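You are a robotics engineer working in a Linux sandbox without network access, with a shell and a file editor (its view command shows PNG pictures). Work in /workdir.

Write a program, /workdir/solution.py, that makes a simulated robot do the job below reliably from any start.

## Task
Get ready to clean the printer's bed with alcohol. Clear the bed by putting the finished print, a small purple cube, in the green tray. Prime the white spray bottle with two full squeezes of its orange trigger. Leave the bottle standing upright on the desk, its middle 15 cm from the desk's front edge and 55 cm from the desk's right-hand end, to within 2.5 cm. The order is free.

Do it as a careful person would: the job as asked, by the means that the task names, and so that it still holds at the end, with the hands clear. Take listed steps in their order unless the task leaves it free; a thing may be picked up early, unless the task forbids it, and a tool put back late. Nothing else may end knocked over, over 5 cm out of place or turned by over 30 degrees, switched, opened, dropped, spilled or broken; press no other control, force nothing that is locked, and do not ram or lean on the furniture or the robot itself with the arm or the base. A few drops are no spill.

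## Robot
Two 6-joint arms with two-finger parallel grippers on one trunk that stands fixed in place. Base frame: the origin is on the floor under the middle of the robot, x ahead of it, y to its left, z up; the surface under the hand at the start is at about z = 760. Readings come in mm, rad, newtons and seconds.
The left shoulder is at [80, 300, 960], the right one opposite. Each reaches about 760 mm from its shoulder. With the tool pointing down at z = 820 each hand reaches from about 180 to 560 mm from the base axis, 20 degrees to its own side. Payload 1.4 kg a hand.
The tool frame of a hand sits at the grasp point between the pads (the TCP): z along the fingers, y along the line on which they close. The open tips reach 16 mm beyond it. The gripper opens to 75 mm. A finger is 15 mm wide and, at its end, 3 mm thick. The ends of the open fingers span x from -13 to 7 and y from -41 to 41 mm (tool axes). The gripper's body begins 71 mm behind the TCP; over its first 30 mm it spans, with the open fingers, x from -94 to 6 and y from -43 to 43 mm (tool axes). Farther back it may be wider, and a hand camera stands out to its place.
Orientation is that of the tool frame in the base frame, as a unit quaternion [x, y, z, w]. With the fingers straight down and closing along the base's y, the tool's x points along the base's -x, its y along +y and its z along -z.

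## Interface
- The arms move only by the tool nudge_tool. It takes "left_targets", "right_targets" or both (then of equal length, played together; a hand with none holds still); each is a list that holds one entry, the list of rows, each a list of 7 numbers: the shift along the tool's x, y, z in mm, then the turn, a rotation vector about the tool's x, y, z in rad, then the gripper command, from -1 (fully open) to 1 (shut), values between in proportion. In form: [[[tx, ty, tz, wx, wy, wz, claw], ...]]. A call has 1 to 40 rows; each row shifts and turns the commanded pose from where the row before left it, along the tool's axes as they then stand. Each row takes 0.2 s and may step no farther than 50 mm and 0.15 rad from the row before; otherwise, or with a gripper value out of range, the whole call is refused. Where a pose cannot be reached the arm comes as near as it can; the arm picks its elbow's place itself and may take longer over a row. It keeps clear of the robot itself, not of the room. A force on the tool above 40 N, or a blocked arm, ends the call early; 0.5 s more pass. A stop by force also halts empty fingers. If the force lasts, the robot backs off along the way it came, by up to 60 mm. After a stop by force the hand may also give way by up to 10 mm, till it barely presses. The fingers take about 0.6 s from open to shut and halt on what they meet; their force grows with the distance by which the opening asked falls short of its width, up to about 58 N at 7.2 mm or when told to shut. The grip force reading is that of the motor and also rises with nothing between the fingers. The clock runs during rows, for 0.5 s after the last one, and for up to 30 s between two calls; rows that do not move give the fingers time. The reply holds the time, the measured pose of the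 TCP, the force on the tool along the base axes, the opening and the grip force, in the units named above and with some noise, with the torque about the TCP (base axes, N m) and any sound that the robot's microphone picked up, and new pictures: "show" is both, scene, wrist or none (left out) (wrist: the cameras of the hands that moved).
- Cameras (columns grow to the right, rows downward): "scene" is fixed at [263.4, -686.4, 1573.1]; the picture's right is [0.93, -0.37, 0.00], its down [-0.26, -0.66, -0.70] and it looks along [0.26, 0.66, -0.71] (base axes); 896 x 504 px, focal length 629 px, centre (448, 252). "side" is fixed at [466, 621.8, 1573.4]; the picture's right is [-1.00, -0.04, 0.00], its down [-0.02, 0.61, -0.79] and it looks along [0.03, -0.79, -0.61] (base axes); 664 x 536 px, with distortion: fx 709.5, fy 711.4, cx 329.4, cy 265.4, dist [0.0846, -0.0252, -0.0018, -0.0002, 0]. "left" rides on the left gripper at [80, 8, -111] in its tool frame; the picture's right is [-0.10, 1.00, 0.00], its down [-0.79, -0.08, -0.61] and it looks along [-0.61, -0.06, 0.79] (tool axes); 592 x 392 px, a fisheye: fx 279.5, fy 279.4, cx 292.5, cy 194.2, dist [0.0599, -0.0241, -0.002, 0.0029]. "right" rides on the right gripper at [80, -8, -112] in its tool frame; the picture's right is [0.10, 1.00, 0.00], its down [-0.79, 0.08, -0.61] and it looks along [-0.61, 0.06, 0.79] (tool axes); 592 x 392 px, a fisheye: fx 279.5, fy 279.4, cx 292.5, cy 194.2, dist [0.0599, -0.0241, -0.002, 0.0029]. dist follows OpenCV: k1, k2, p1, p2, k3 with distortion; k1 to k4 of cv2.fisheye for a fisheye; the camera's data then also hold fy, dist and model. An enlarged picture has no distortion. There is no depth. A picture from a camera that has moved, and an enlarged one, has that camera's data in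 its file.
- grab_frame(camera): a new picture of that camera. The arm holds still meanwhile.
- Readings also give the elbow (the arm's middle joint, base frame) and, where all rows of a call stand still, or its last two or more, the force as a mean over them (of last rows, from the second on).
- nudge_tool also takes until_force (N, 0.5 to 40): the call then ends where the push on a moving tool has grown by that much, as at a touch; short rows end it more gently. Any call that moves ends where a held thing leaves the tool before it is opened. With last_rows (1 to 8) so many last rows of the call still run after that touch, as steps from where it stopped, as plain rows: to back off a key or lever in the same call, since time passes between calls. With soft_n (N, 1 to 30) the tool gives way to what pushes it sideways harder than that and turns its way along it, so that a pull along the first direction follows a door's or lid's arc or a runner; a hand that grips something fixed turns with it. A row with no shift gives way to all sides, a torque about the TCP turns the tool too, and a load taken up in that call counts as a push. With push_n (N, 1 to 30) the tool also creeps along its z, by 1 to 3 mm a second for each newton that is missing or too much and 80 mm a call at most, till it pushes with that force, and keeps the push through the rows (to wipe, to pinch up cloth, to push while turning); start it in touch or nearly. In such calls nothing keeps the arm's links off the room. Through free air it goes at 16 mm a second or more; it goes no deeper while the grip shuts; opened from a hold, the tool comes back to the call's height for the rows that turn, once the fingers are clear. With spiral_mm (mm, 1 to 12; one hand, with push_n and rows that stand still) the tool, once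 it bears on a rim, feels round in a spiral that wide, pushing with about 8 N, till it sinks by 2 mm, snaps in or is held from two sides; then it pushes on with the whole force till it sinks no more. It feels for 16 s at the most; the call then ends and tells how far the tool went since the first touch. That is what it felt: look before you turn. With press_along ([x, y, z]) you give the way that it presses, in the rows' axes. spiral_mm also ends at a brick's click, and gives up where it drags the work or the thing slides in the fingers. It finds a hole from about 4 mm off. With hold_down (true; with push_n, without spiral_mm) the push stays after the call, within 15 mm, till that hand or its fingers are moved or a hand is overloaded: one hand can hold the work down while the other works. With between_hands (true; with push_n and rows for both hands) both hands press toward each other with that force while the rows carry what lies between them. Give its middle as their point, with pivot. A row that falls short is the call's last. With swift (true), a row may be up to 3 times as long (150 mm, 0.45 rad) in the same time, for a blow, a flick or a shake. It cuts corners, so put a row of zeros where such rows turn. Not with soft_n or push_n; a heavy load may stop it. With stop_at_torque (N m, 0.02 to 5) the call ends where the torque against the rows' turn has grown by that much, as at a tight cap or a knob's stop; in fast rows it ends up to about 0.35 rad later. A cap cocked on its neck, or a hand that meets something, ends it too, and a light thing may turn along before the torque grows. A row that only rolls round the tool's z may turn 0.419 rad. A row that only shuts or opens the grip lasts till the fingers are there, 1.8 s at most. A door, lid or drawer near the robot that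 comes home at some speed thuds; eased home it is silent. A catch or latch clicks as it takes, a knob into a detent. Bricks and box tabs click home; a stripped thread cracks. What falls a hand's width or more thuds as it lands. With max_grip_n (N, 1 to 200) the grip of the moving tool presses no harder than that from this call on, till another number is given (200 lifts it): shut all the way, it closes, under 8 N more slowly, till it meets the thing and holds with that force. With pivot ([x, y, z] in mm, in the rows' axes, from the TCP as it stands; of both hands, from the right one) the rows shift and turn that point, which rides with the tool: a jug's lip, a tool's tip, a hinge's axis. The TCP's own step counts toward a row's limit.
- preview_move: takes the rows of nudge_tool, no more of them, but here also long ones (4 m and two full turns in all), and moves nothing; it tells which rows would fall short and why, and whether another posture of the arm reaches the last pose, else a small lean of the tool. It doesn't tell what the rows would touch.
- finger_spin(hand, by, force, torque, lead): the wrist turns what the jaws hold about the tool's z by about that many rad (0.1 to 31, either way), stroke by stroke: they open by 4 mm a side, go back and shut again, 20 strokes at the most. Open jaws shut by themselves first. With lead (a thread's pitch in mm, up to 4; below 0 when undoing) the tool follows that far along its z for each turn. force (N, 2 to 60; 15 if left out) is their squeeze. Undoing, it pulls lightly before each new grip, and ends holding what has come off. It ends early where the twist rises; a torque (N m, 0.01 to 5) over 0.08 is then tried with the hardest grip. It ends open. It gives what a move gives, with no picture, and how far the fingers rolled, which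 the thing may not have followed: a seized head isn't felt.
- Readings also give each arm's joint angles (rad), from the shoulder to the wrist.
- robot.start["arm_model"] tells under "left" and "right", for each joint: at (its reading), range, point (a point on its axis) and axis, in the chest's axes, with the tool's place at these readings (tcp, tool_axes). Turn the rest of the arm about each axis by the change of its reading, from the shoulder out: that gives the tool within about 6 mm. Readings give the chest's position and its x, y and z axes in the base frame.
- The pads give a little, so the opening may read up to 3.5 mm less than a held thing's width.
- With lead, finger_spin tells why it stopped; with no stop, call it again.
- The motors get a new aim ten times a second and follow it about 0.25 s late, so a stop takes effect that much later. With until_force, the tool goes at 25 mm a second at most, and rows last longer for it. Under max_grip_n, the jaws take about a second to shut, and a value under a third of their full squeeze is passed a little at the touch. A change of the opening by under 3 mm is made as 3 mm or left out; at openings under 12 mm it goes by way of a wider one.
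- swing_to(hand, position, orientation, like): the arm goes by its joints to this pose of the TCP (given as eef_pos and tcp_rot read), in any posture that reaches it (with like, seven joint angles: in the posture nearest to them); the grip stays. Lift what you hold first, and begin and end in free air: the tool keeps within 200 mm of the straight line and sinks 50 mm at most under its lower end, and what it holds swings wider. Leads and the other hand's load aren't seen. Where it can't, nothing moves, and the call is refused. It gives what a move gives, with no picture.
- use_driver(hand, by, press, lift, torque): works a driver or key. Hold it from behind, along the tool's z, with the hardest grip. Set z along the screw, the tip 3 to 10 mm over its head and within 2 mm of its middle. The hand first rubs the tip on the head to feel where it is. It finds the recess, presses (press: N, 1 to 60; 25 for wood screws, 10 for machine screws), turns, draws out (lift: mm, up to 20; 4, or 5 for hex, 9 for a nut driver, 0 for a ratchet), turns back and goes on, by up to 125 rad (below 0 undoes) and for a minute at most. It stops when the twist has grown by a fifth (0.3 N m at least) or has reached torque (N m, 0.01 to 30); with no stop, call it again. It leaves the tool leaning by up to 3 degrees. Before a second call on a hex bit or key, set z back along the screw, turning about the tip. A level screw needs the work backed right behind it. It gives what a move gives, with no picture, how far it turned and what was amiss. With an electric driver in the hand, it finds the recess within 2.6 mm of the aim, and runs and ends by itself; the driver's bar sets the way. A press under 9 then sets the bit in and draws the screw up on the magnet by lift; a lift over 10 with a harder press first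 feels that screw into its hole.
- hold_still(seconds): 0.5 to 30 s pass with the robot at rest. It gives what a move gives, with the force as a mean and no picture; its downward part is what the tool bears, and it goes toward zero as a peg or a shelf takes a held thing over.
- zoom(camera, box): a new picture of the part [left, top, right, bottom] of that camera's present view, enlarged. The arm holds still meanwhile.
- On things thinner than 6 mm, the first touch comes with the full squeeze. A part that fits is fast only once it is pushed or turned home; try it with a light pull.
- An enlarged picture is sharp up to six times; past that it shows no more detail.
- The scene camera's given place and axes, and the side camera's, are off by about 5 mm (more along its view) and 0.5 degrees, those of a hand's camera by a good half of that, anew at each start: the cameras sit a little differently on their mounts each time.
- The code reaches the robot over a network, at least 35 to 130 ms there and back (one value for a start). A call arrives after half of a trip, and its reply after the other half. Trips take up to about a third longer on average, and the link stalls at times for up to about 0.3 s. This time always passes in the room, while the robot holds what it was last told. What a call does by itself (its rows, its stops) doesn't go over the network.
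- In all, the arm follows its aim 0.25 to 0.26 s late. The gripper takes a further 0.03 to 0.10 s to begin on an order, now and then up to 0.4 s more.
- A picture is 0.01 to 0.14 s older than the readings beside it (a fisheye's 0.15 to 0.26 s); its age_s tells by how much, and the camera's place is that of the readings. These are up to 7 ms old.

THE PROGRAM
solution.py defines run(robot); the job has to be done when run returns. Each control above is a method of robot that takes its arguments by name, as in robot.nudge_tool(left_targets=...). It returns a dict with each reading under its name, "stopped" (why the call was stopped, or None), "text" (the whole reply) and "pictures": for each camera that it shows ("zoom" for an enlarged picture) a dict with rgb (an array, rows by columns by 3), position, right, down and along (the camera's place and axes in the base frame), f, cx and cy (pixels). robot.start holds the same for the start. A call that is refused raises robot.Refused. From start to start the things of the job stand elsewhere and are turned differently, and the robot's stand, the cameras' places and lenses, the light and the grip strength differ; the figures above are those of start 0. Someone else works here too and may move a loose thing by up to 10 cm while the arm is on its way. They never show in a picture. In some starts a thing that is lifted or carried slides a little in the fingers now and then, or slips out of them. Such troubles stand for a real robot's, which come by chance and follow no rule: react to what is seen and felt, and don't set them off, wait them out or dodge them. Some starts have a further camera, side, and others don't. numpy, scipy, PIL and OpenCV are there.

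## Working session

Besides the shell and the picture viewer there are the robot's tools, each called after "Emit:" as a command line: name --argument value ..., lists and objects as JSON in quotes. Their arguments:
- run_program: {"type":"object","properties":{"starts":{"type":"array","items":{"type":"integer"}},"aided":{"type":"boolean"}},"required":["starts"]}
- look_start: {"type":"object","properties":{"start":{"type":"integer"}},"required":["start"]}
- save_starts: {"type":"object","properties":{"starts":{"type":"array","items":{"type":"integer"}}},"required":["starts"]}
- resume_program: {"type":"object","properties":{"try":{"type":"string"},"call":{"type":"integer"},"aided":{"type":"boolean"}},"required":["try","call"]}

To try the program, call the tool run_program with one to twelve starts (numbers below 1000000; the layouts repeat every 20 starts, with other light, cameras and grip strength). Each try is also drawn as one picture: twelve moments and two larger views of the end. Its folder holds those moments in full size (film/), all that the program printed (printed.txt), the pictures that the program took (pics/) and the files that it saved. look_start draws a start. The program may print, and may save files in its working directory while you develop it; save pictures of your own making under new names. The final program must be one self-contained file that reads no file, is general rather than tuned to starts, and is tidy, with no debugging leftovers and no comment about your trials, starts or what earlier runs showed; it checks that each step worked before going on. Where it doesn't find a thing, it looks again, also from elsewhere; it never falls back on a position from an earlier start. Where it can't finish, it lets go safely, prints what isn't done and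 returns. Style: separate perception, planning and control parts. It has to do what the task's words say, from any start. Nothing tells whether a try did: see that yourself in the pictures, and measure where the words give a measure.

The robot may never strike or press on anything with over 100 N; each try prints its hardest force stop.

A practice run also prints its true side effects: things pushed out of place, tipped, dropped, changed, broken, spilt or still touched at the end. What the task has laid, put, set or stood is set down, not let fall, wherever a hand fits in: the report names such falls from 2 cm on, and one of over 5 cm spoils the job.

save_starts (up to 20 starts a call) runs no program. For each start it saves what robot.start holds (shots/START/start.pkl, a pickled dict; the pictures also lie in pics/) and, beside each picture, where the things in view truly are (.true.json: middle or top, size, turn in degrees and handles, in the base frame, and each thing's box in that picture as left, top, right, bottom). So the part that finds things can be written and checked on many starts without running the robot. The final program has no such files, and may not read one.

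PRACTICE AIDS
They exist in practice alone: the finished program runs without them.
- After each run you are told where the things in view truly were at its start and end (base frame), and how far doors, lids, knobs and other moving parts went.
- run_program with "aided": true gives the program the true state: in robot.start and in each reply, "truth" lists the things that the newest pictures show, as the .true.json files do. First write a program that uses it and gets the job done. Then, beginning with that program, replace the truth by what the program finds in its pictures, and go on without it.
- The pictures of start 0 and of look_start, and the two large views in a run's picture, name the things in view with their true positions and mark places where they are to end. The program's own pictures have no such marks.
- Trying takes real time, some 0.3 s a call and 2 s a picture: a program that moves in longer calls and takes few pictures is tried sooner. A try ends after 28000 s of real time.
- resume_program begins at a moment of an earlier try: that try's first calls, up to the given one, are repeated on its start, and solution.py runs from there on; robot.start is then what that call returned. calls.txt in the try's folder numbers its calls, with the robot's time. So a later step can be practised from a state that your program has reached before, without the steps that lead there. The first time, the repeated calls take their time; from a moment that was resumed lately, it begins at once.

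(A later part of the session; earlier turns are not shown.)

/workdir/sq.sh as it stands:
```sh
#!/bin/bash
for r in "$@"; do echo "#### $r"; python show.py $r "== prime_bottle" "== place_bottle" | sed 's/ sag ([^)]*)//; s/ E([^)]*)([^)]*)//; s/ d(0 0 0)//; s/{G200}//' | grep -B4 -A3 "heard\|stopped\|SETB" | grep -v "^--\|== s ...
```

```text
truly, at the end (base frame, mm): test cube middle [539.0, -180.0, 774.0], turned 44.0 degrees; finished parts tray middle [476.0, -195.0, 775.0], turned 30.0 degrees; alcohol spray trigger middle [530.0, -45.0, 940.0], turned to -0.0 degrees (shut 0.0, open 20.0); alcohol spray middle [531.0, -14.0, 872.0], turned 89.0 degrees; oak desk middle [796.0, 345.0, 380.0], turned -90.0 degrees; test cube middle [416.0, -227.0, 774.0], turned 30.0 degrees; printed gear middle [387.0, -187.0, 767.0], turned 30.0 degrees; printed bracket middle [452.0, -268.0, 782.0], turned 30.0 degrees; test cube middle [450.0, -215.0, 774.0], turned 47.0 degrees; printed gear middle [424.0, -161.0, 767.0], turned 50.0 degrees; printed bracket middle [507.0, -231.0, 782.0], turned 42.0 degrees; printed gear middle [501.0, -126.0, 767.0], turned 70.0 degrees; front left levelling wheel middle [680.0, -163.0, 875.0], turned to -0.0 degrees (shut -1080.0, open 1080.0); front right levelling wheel middle [680.0, -335.0, 875.0], turned to -0.0 degrees (shut -1080.0, open 1080.0); build sheet middle [762.0, -249.0, 907.0], turned -90.0 degrees; print bed middle [765.0, -249.0, 896.0], slid to 110.0 (shut -50.0, open 110.0)
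truly, parts that move: alcohol spray trigger turns from 0 (shut) to 20 (open) degrees: -0 at the start, -0 to 20 on the way, -0 at the end; front right levelling wheel turns from -1080 (shut) to 1080 (open) degrees: -0 at the start, -0 to -0 on the way, -0 at the end; front left levelling wheel turns from -1080 (shut) to 1080 (open) degrees: -0 at the start, -0 to -0 on the way, -0 at the end; print bed slides from -50 (shut) to 110 (open) mm: 110 at the start, 110 to 110 on the way, 110 at the end; printer start button slides from 0 (shut) to 2 (open) mm: -0 at the start, -0 to -0 on the way, -0 at the end; menu knob turns from 0 (shut) to 280 (open) degrees: 0 at the start, 0 to 0 on the way, 0 at the end; left hot end fan turns from 0 (shut) to 360 (open) degrees: 0 at the start, 0 to 0 on the way, 0 at the end; printer power switch turns from -13 (shut) to 13 (open) degrees: 13 at the start, 13 to 13 on the way, 13 at the end
Setback: the cube has moved as the hand came near.
Setback: the left arm was stopped in row 2 (left hand): the held thing left the tool; the commanded pose is now the measured one.
The job is done.

start 58: the program ran to its end; ended at 201 s after 129 calls; force stops 0; side effects: none; picture: runs/025_start58/film.png
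truly, at the start (base frame, mm): test cube middle [735.0, -140.0, 918.0], turned 36.0 degrees; finished parts tray middle [503.0, -146.0, 775.0], turned 178.0 degrees; alcohol spray trigger middle [474.0, 73.0, 940.0], turned to -0.0 degrees (shut 0.0, open 20.0); alcohol spray middle [474.0, 104.0, 872.0], turned 90.0 degrees; oak desk middle [796.0, 395.0, 380.0], turned -90.0 degrees; printed gear middle [444.0, -191.0, 767.0], turned -142.0 degrees; printed gear middle [529.0, -203.0, 767.0], turned -162.0 degrees; printed gear middle [574.0, -201.0, 767.0], turned 178.0 degrees; test cube middle [535.0, -143.0, 774.0], turned -165.0 degrees; test cube middle [571.0, -151.0, 774.0], turned 178.0 degrees; printed bracket middle [497.0, -99.0, 782.0], turned -170.0 degrees; front right levelling wheel middle [680.0, -285.0, 875.0], turned to -0.0 degrees (shut -1080.0, open 1080.0); printed bracket middle [563.0, -97.0, 782.0], turned 178.0 degrees; printed bracket middle [695.0, 290.0, 778.0], turned -66.0 degrees; front left levelling wheel middle [680.0, -113.0, 875.0], turned to -0.0 degrees (shut -1080.0, open 1080.0); test cube middle [710.0, 408.0, 770.0], turned -39.0 degrees
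truly, at the end (base frame, mm): test cube middle [436.0, -118.0, 774.0], turned 5.0 degrees; finished parts tray middle [503.0, -146.0, 775.0], turned 178.0 degrees; alcohol spray trigger middle [523.0, 4.0, 940.0], turned to -0.0 degrees (shut 0.0, open 20.0); alcohol spray middle [525.0, 34.0, 872.0], turned 87.0 degrees; oak desk middle [796.0, 395.0, 380.0], turned -90.0 degrees; printed gear middle [444.0, -191.0, 767.0], turned -142.0 degrees; printed bracket middle [497.0, -99.0, 782.0], turned -170.0 degrees; printed gear middle [529.0, -203.0, 767.0], turned -162.0 degrees; test cube middle [535.0, -143.0, 774.0], turned -165.0 degrees; test cube middle [571.0, -151.0, 774.0], turned 178.0 degrees; printed gear middle [574.0, -201.0, 767.0], turned 178.0 degrees; printed bracket middle [563.0, -97.0, 782.0], turned 178.0 degrees; front left levelling wheel middle [680.0, -113.0, 875.0], turned to -0.0 degrees (shut -1080.0, open 1080.0); front right levelling wheel middle [680.0, -285.0, 875.0], turned to -0.0 degrees (shut -1080.0, open 1080.0); build sheet middle [762.0, -199.0, 907.0], turned -90.0 degrees; print bed middle [765.0, -199.0, 896.0], slid to 110.0 (shut -50.0, open 110.0)
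truly, parts that move: alcohol spray trigger turns from 0 (shut) to 20 (open) degrees: -0 at the start, -0 to 20 on the way, -0 at the end; front right levelling wheel turns from -1080 (shut) to 1080 (open) degrees: -0 at the start, -0 to -0 on the way, -0 at the end; front left levelling wheel turns from -1080 (shut) to 1080 (open) degrees: -0 at the start, -0 to -0 on the way, -0 at the end; print bed slides from -50 (shut) to 110 (open) mm: 110 at the start, 110 to 110 on the way, 110 at the end; printer start button slides from 0 (shut) to 2 (open) mm: -0 at the start, -0 to -0 on the way, -0 at the end; menu knob turns from 0 (shut) to 280 (open) degrees: 0 at the start, 0 to 0 on the way, 0 at the end; rear left levelling wheel turns from -1080 (shut) to 1080 (open) degrees: -0 at the start, -0 to -0 on the way, -0 at the end; light bar switch turns from -13 (shut) to 13 (open) degrees: 13 at the start, 13 to 13 on the way, 13 at the end
Setback: the cube has moved as the hand came near.
Setback: the cube has moved as the hand came near.
The job is done.

start 59: the program ran to its end; ended at 160 s after 109 calls; force stops 0; side effects: none; picture: runs/025_start59/film.png
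truly, at the start (base frame, mm): test cube middle [620.0, -144.0, 918.0], turned -62.0 degrees; finished parts tray middle [509.0, -179.0, 775.0], turned 117.0 degrees; alcohol spray trigger middle [631.0, 95.0, 940.0], turned to -0.0 degrees (shut 0.0, open 20.0); alcohol spray middle [631.0, 126.0, 872.0], turned 90.0 degrees; oak desk middle [746.0, 395.0, 380.0], turned -90.0 degrees; printed gear middle [472.0, -229.0, 767.0], turned 137.0 degrees; printed gear middle [496.0, -268.0, 767.0], turned 117.0 degrees; test cube middle [537.0, -241.0, 774.0], turned 117.0 degrees; test cube middle [527.0, -206.0, 774.0], turned 134.0 degrees; printed gear middle [441.0, -149.0, 767.0], turned 157.0 degrees; front right levelling wheel middle [630.0, -285.0, 875.0], turned to -0.0 degrees (shut -1080.0, open 1080.0); printed bracket middle [581.0, -208.0, 782.0], turned 117.0 degrees; printed bracket middle [547.0, -151.0, 782.0], turned 129.0 degrees; printed bracket middle [645.0, 290.0, 778.0], turned -66.0 degrees; front left levelling wheel middle [630.0, -113.0, 875.0], turned to -0.0 degrees (shut -1080.0, open 1080.0); test cube middle [660.0, 408.0, 770.0], turned -39.0 degrees
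truly, at the end (base frame, mm): test cube middle [495.0, -116.0, 774.0], turned -61.0 degrees; finished parts tray middle [509.0, -179.0, 775.0], turned 117.0 degrees; alcohol spray trigger middle [477.0, 12.0, 940.0], turned to -0.0 degrees (shut 0.0, open 20.0); alcohol spray middle [478.0, 43.0, 872.0], turned 88.0 degrees; oak desk middle [746.0, 395.0, 380.0], turned -90.0 degrees; printed gear middle [441.0, -149.0, 767.0], turned 157.0 degrees; printed gear middle [472.0, -229.0, 767.0], turned 137.0 degrees; printed gear middle [496.0, -268.0, 767.0], turned 117.0 degrees; test cube middle [527.0, -206.0, 774.0], turned 134.0 degrees; test cube middle [537.0, -241.0, 774.0], turned 117.0 degrees; printed bracket middle [547.0, -151.0, 782.0], turned 129.0 degrees; front left levelling wheel middle [630.0, -113.0, 875.0], turned to 0.0 degrees (shut -1080.0, open 1080.0); front right levelling wheel middle [630.0, -285.0, 875.0], turned to 0.0 degrees (shut -1080.0, open 1080.0); printed bracket middle [581.0, -208.0, 782.0], turned 117.0 degrees; printed bracket middle [645.0, 290.0, 778.0], turned -66.0 degrees; build sheet middle [712.0, -199.0, 907.0], turned -90.0 degrees
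truly, parts that move: alcohol spray trigger turns from 0 (shut) to 20 (open) degrees: -0 at the start, -0 to 20 on the way, -0 at the end; front right levelling wheel turns from -1080 (shut) to 1080 (open) degrees: -0 at the start, -0 to -0 on the way, 0 at the end; front left levelling wheel turns from -1080 (shut) to 1080 (open) degrees: -0 at the start, -0 to -0 on the way, 0 at the end; print bed slides from -50 (shut) to 110 (open) mm: 110 at the start, 110 to 110 on the way, 110 at the end; menu knob turns from 0 (shut) to 280 (open) degrees: 0 at the start, 0 to 0 on the way, 0 at the end; rear left levelling wheel turns from -1080 (shut) to 1080 (open) degrees: -0 at the start, -0 to -0 on the way, 0 at the end; light bar switch turns from -13 (shut) to 13 (open) degrees: 13 at the start, 13 to 13 on the way, 13 at the end; left print head slides from 0 (shut) to 290 (open) mm: -0 at the start, -0 to -0 on the way, -0 at the end
The job is done.
```

```bash
cd /workdir && ls runs | tail -15 && grep -v "miss (\| r n[12] " runs/025_start54/dbg.txt | sed 's/ E([^)]*)([^)]*)//' | cut -c1-190 | head -90
```

```text
024_start47
024_start48
024_start49
025_start28
025_start50
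025_start51
025_start52
025_start53
025_start54
025_start55
025_start56
025_start57
025_start58
025_start59
025_start63
    [0] find_mount (3.0 -2.1 -0.1) 0.0s
    [0] find_mount (-0.4 1.3 0.5) 0.0s
== raise_hands
  1 3.7 l n15 d(-155 -31 121) -> (328.5 269.0 1060.6) y-0 p50 F(2 0 3) w75.0 g0.1  
  2 7.5 r n16 d(-142 109 92) -> (285.9 -191.0 997.4) y0 p72 F(3 1 0) w75.0 g0.0  
== get_bearings
== overview
    [4] find_tray tray(556 -216 760) y65 m0.98 err(4 -28 -0) y-4 0.4s
    [4] find_desk desk(365 -476 760) y-4 m0.00 err(-15 -16 0) y-4 1.2s
    [4] fit tray(555 -197 760) y69 m0.97 err(3 -9 -0) y-0 | desk(382 -469 760) y-0 m0.86 err(2 -9 0) y-0
    [4] find_desk desk(382 -469 760) y-0 m0.00 err(2 -9 0) y0 1.0s
    [4] fit tray(555 -196 760) y69 m0.97 err(3 -8 -0) y-0 | desk(383 -469 760) y-0 m0.86 err(3 -9 0) y-0
    [4] find_bottle bottle(591 188 760) y268 m0.84 err(3 -9 -0) y-2 0.9s
    [4] survey bottle(591 188 760) y268 m0.84 err(3 -9 -0) y-2 GOAL miss seen (57.5 100.1) true (58.0 100.5)
== clear_bed
== inspect_tray
== sightings
    [5] plan_path (434 -222 1000) c176 m43 0.0s
  6 17.2 r n9 d(148 -21 -19) -> (429.6 -222.6 990.8) y8 p79 F(-9 -1 -5) w74.4 g0.0  
    [7] find_tray tray(556 -192 760) y69 m0.99 err(4 -4 0) y-0 0.4s
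    [8] zoom tray(557 -191 760) y69 m0.96 err(5 -3 0) y-0
    [8] shows_cube_in False 0.0s
== inspect_cube
== sightings
    [9] find_cube cube(728 -107 908) y61 m1.00 err(15 0 -0) y0 0.1s
    [9] plan_path (601 -129 993) c169 m21 0.0s
  10 22.4 r n11 d(156 98 35) -> (595.5 -134.5 985.8) y14 p53 F(-12 -4 -4) w74.4 g0.0  
    [11] find_cube cube(726 -101 908) y59 m1.00 err(13 6 0) y-2 0.1s
    [11] fit cube(720 -100 908) y59 m0.98 err(7 7 -0) y-2 | bed(769 -143 908) y-0 m0.77 err(8 6 0) y-0
    [12] zoom cube(723 -100 908) y61 m1.00 err(10 7 -0) y-0
== pick_cube
    [12] plan_cube_grasp (0 0 10) y-80 p18 0.3s
    [12] plan_path (694 -89 972) c44 m20 0.0s
  13 26.7 r n10 d(102 6 11) -> (692.2 -92.9 965.2) y-21 p19 F(4 3 1) w74.4 g0.1  
    [15] zoom cube(721 -104 908) y61 m0.95 err(8 3 -0) y0
    [15] again cube(721 -104 908) y61 m0.95 err(8 3 -0) y0 
  16 29.0 r n3 d(7 -10 -28) -> (699.5 -101.4 942.2) y-21 p18 F(-4 -1 2) w74.4 g0.0  
    [18] zoom cube(768 -116 908) y45 m0.90 err(55 -9 -0) y-16
  19 31.5 r n4 d(-15 4 42) -> (688.8 -98.8 966.6) y-22 p17 F(9 3 -0) w74.4 g0.0  
!! SETBACK pick_cube the cube has moved as the hand came near
!! SETBACK clear_bed the cube has moved as the hand came near
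== clear_bed
== inspect_tray
== sightings
    [21] plan_path (436 -218 1000) c37 m30 0.0s
  22 37.0 r n16 d(-157 -178 138) -> (429.9 -221.1 1002.7) y8 p75 F(-4 0 -4) w74.4 g0.0  
    [23] find_tray tray(557 -187 760) y69 m1.00 err(5 1 -0) y0 0.4s
    [24] zoom tray(556 -188 760) y69 m0.97 err(4 0 0) y0
    [24] shows_cube_in False 0.0s
== inspect_cube
== sightings
    [24] plan_path (634 -138 986) c55 m19 0.0s
  25 41.7 r n12 d(201 83 24) -> (632.2 -146.9 973.4) y12 p48 F(8 2 2) w74.4 g0.0  
    [26] find_cube cube(722 -96 908) y63 m1.00 err(9 11 0) y2 0.1s
    [26] fit cube(722 -98 908) y60 m1.00 err(9 9 -0) y-1 | bed(770 -140 908) y0 m0.70 err(9 9 0) y0
    [27] zoom cube(723 -97 908) y61 m1.00 err(10 10 -0) y0
== pick_cube
    [27] plan_cube_grasp (0 0 10) y-80 p18 0.3s
    [27] plan_path (694 -87 972) c44 m21 0.0s
  28 45.7 r n9 d(72 30 9) -> (693.1 -95.1 968.2) y-21 p19 F(-13 -9 -1) w74.4 g0.1  
    [30] zoom cube(721 -101 908) y61 m0.79 err(8 6 -0) y0
    [30] again cube(721 -101 908) y61 m0.79 err(8 6 -0) y0 
  31 48.0 r n3 d(5 -8 -32) -> (699.3 -100.0 945.0) y-21 p19 F(1 2 2) w74.4 g0.0  
    [33] zoom cube(739 -107 908) y63 m0.97 err(26 0 -0) y2
  34 50.2 r n3 d(-14 5 38) -> (689.3 -96.7 963.3) y-21 p19 F(8 3 0) w74.4 g0.1  
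!! SETBACK pick_cube the cube has moved as the hand came near
!! SETBACK clear_bed the cube has moved as the hand came near
== clear_bed
== inspect_tray
== sightings
    [36] plan_path (435 -215 1000) c38 m28 0.0s
  37 55.8 r n16 d(-160 -180 142) -> (427.1 -221.9 1002.2) y8 p77 F(-3 1 -3) w74.4 g0.0  
    [38] find_tray tray(558 -188 760) y69 m0.99 err(6 0 -0) y0 0.4s
    [39] zoom tray(557 -188 760) y69 m0.96 err(5 -0 0) y0
    [39] shows_cube_in False 0.0s
== inspect_cube
== sightings
    [39] plan_path (605 -131 986) c65 m42 0.0s
  40 60.0 r n11 d(172 96 20) -> (594.9 -135.6 976.4) y13 p49 F(-10 -2 -3) w74.4 g0.1  
    [42] find_cube cube(724 -98 908) y62 m0.96 err(11 9 0) y1 0.2s
    [42] fit cube(722 -99 908) y61 m0.96 err(9 8 -0) y0 | bed(770 -142 908) y0 m0.85 err(9 7 0) y0
    [43] zoom cube(724 -99 908) y61 m1.00 err(11 8 -0) y0
== pick_cube
    [43] plan_cube_grasp (0 0 10) y-80 p18 0.3s
    [43] plan_path (694 -89 972) c44 m24 0.0s
  44 65.1 r n10 d(101 6 15) -> (694.7 -94.2 965.1) y-21 p19 F(-14 -9 -2) w74.4 g0.0  
    [46] zoom cube(721 -102 908) y61 m0.96 err(8 5 -0) y0
    [46] again cube(721 -102 908) y61 m0.96 err(8 5 -0) y0 
  47 67.4 r n3 d(5 -9 -30) -> (700.6 -100.1 944.1) y-22 p18 F(5 4 2) w74.4 g0.0  
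    [49] zoom cube(750 -111 908) y56 m0.96 err(37 -4 -0) y-5
```

```bash
cd /workdir && wc -l src/*.py && cat src/e_job.py
```

```text
  265 src/a_head.py
  499 src/b_percep.py
  348 src/c_plan.py
  194 src/d_control.py
  311 src/e_job.py
 1617 total
# =============================================================================
# The job
# =============================================================================

CUBE_GRIP, BOTTLE_GRIP, NARROW_OPENING = 25.0, 40.0, 14.0
# The fingers just touch the trigger, then press it home with half and with full force. That leaves
# them wider apart than the last figure, unless the trigger is sliding off them.
TOUCH_OPENING, PRESS_OPENING, HOME_OPENING, SLIDING_OPENING = 63.0, 48.5, 45.0, 50.5
NEAR_GOAL = 0.4 * GOAL_TOLERANCE
PATIENCE = 8


class Job:
    """The right hand moves the cube and surveys the desk; the left hand works the bottle.

    A step returns True once it has seen that its part is done, and is run again until then.
    """

    def __init__(self, robot):
        self.robot, self.world = robot, World()
        self.left, self.right = Arm(robot, "left"), Arm(robot, "right")
        self.fixed_cameras = [name for name in ("scene", "side") if name in robot.start["pictures"]]
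        self.cube_grasp, self.cube_home, self.squeezes = None, None, 0

    def attempt(self, step):
        patience = PATIENCE
        while patience > 0:
            try:
                if step():
                    return True
                patience -= 1
            except (Setback, self.robot.Refused, np.linalg.LinAlgError) as setback:
                print(f"Setback: {setback}.")
                patience -= getattr(setback, "cost", 1)
                for arm in self.left, self.right:
                    arm.belief = Belief(arm.belief.offsets)
        return False

    # ---- getting about and looking ----

    def travel(self, arm, pose):
        if distance(arm.pose, pose) > 12:
            arm.move(*plan_path(self.world, arm, pose))

    def raise_hands(self):
        for arm in self.left, self.right:
            rest = rest_pose(self.world, arm)
            arm.move(arm.pose.moved(min(100, rest.place[2] - arm.pose.place[2]) * UP), rest)
        return True

    def rest(self):
        for arm in self.left, self.right:
            self.travel(arm, rest_pose(self.world, arm))
        return True

    def see(self, arm, finder):
        """Look through the hand's camera; a find also tells how the hand truly lies."""
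        view = arm.look()
        thing = finder(view)
        if thing:
            arm.belief = view.belief
        return view, thing

    def magnify(self, arm, view, thing):
        """Measure a thing more finely in an enlarged part of the last view."""
        view = arm.zoom(view, thing.to_world(np.vstack([part.corners for part in thing.shape.parts])))
        thing = refit(view, thing) or thing
        arm.belief = view.belief
        return view, thing

    def see_again(self, arm, thing, name, finder=None, limit=15.0):
        """Another look at a thing that was just measured; it must still be in its place.

        With a finder, the hand has come a good way since, and the thing may show farther off.
        """
        view, seen = self.see(arm, lambda view: track(view, thing, finder) if finder else refit(view, thing))
        if seen and seen.shape is CUBE:
            _, seen = self.magnify(arm, view, seen)
        if seen:
            self.world.note(**{name: seen})
        if not seen or change(thing, seen) > limit:
            raise Setback(f"the {name} has moved as the hand came near")
        return getattr(self.world, name)

    def fixed_views(self):
        for name in self.fixed_cameras:
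            yield View(self.robot.grab_frame(camera=name)["pictures"][name])

    def sightings(self, arm, known, finder):
        """Where a thing may be: as last known, as seen from here, from the fixed cameras and from all over the desk."""
        yield known
        yield seek(arm.look(), finder)
        yield from map(finder, self.fixed_views())
        for spot in search_spots(arm):
            self.travel(arm, plan_vantage(self.world, arm, spot, 420, 55 * DEG))
            yield seek(arm.look(), finder)

    def inspect(self, arm, known, finder, name):
        """Measure a thing from near by; where it shows badly, look again from another height."""
        for thing in self.sightings(arm, known, finder):
            for steeper, least in (0, 0.7), (15 * DEG, 0.6), (-10 * DEG, 0.5):
                if not thing or not arm.reach.covers(thing.place):
                    break
                target, span, slope = best_view(thing)
                self.travel(arm, plan_vantage(self.world, arm, target, span, slope + steeper))
                view = arm.look()
                thing = seek(view, finder)
                if thing and thing.match > least:
                    arm.belief = view.belief
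                    return view, thing
        raise Missing(f"the {name} was not found within reach")

    def overview(self):
        """Measure the desk's corner, the tray and the bottle in one picture; gives those that it shows."""
        arm = self.right
        self.rest()
        arm.set_opening(NARROW_OPENING)
        for shift in (0, 0, 0), (-20, -50, -20), (50, 30, -20):
            self.travel(arm, rest_pose(self.world, arm).moved(shift))
            _, found = self.see(arm, lambda view: survey(view, self.world.bottle))
            self.world.note(**found)
            if "desk" in found:
                return found
        raise Setback("the desk's corner and the tray were not found")

    def get_bearings(self):
        self.overview()
        if not self.world.bottle:
            self.world.bottle = next(filter(None, map(find_bottle, self.fixed_views())), None)
        return True

    # ---- the cube ----

    def holds_cube(self):
        return self.right.claw > 0.9 and 0.6 * CUBE_SIZE < self.right.opening < 1.5 * CUBE_SIZE

    def inspect_tray(self):
        """Measure the tray from above; gives an enlarged view of it."""
        view, tray = self.magnify(self.right, *self.inspect(self.right, self.world.tray, find_tray, "tray"))
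        self.world.note(tray=tray)
        return view

    def inspect_cube(self):
        finder = find_cube if self.world.bed else lambda view: find_cube(view, [BED_Z])
        view, cube = self.inspect(self.right, self.world.cube, finder, "cube")
        if cube.level == BED_Z:
            cube, self.world.bed = fit(view, [cube, find_bed(view, cube)], 12.0)
            self.right.belief = view.belief
        self.world.note(cube=self.magnify(self.right, view, cube)[1])

    def pick_cube(self):
        arm, rough = self.right, self.world.cube
        self.cube_grasp = grasp = plan_cube_grasp(self.world, arm, rough)
        self.travel(arm, hovering(grasp.pose(rough)))
        cube = self.see_again(arm, rough, "cube", find_cube, 20.0)
        sag = arm.sag
        try:
            arm.move(hovering(grasp.pose(cube), CUBE_HOVER / 2), speed=80.0)
            cube = self.see_again(arm, cube, "cube")
            arm.move(grasp.pose(cube), speed=50.0)
            arm.settle(grasp.pose(cube), 5.0)
            if arm.miss(grasp.pose(cube)) > 9:
                raise Setback("the hand does not get down to the cube")
            arm.grip(CUBE_GRIP)
            if not self.holds_cube():
                arm.let_go(FULL_OPENING)
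                raise Setback("the cube was missed")
            self.cube_home, self.world.cube = arm.pose, None
        finally:
            arm.move(hovering(grasp.pose(cube)), speed=80.0, sag=sag)

    def set_cube_down(self, pose):
        arm, sag = self.right, self.right.sag
        try:
            arm.move(hovering(pose, 12), speed=60.0)
            arm.move(pose, speed=40.0)
            arm.settle(pose, 8.0)
            arm.let_go(RELEASE_OPENING)
        finally:
            arm.move(hovering(pose), speed=80.0, sag=sag)

    def put_cube(self):
        arm, world = self.right, self.world
        drop, rough = plan_cube_drop(world, arm, self.cube_grasp), world.tray
        self.travel(arm, hovering(drop.pose(rough)))
        if not self.holds_cube():
            raise Setback("the cube has slipped from the fingers")
        self.see_again(arm, rough, "tray", find_tray, 28.0)
        arm.move(hovering(drop.pose(world.tray), 0.7 * CUBE_HOVER), speed=60.0)
        self.see_again(arm, world.tray, "tray")
        self.set_cube_down(drop.pose(world.tray))

    def clear_bed(self):
        if self.holds_cube():
            self.inspect_tray()
        else:
            self.right.set_opening(FULL_OPENING)
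            view = self.inspect_tray()
            if shows_cube_in(view, self.world.tray):
                return True
            self.world.tray_room = map_tray(view, self.world.tray)
            self.inspect_cube()
            self.pick_cube()
        self.put_cube()
        return False

    def free_hand(self):
        """Put the cube back where it was taken from, if it is still held."""
        if self.holds_cube():
            self.travel(self.right, hovering(self.cube_home))
            self.set_cube_down(self.cube_home)
        return True

    # ---- the bottle ----

    @contextmanager
    def round_neck(self, hold, places=()):
        """Bring the left hand's open fingers round the bottle's neck, and take them away again."""
        arm, world = self.left, self.world
        arm.set_opening(hold.opening)
        world.bottle = rough = self.inspect(arm, world.bottle, find_bottle, "bottle")[1]
        grasp = plan_neck_grasp(world, arm, hold, [rough.place, *places])
        first, *others = stand_offs(arm, grasp.pose(rough))
        self.travel(arm, backed_off(grasp.pose(rough), first))
        self.see_again(arm, rough, "bottle", find_bottle, 40.0)
        sag = arm.sag
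        try:
            for back in others:
                arm.move(backed_off(grasp.pose(world.bottle), back), speed=80.0)
                self.see_again(arm, world.bottle, "bottle")
            arm.settle(backed_off(grasp.pose(world.bottle), others[-1]), 4.5)
            arm.move(grasp.pose(world.bottle), speed=50.0)
            arm.settle(grasp.pose(world.bottle), 4.0)
            yield grasp
        finally:
            arm.let_go(hold.opening)
            arm.move(backed_off(arm.pose, BOTTLE_STAND_OFFS[1] + 10), speed=60.0, sag=sag)

    def squeeze(self):
        """Pull the trigger once and let it spring back. It clicks at the end of a full stroke."""
        arm, clicks = self.left, self.left.clicks
        try:
            arm.set_opening(TOUCH_OPENING)
            arm.set_opening(PRESS_OPENING, steps=3)
            if arm.opening > SLIDING_OPENING:
                arm.set_opening(HOME_OPENING)
        finally:
            self.squeezes += arm.clicks > clicks
        arm.set_opening(TOUCH_OPENING, steps=3)
        arm.set_opening(FULL_OPENING)
        if arm.clicks == clicks:
            raise Setback("the trigger did not go all the way")

    def prime_bottle(self):
        if self.squeezes < SQUEEZES:
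            with self.round_neck(SQUEEZE) as grasp:
                while self.squeezes < SQUEEZES:
                    self.see_again(self.left, self.world.bottle, "bottle")
                    self.left.settle(grasp.pose(self.world.bottle), 3.5)
                    self.squeeze()
        return True

    def carry_bottle(self, surveyed):
        """Carry the bottle to the goal. The way is best known from the picture that showed both."""
        arm, world = self.left, self.world
        with self.round_neck(CARRY, [world.goal]):
            bottle = world.bottle
            unmoved = surveyed and np.linalg.norm(surveyed.place - bottle.place) < 35
            shift = world.way_to_goal(surveyed if unmoved else bottle)
            lift = carry_height(world, bottle.place + shift) * UP
            sag = arm.sag
            arm.grip(BOTTLE_GRIP)
            start = arm.pose
            if abs(arm.opening - 2 * COLLAR_RADIUS) > 9:
                raise Setback("the bottle was missed")
            try:
                arm.take_weight(sag)
                width = arm.opening
                for pose in hops(arm.pose, start.moved(lift), start.moved(lift + shift), start.moved(8 * UP + shift)):
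                    arm.hop(pose, arm.sag, arm.load)
                    if abs(arm.opening - width) > 2.5 or arm.pose.place[2] > pose.place[2] + 9:
                        raise Setback("the bottle has slipped in the fingers")
            finally:
                shift = (arm.pose.place - start.place) * [1, 1, 0]
                world.bottle = replace(bottle, place=bottle.place + shift)
                arm.give_weight(start.moved(shift), sag)

    def place_bottle(self):
        bottle = self.overview().get("bottle")
        if bottle and np.linalg.norm(self.world.way_to_goal(bottle)) < NEAR_GOAL:
            return True
        self.carry_bottle(bottle)
        return False


def run(robot):
    job = Job(robot)
    job.attempt(job.raise_hands)
    job.attempt(job.get_bearings)
    cleared = job.attempt(job.clear_bed)
    job.attempt(job.free_hand)
    job.attempt(job.rest)
    primed = job.attempt(job.prime_bottle)
    placed = job.attempt(job.place_bottle)
    cleared = cleared and job.attempt(job.clear_bed)
    job.attempt(job.free_hand)
    job.attempt(job.rest)
    parts = {"the cube is not in the tray": cleared, "the bottle is not primed": primed,
             "the bottle does not stand in its place": placed}
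    undone = [part for part, done in parts.items() if not done]
    print(f"Not done: {'; '.join(undone)}." if undone else "The job is done.")
```

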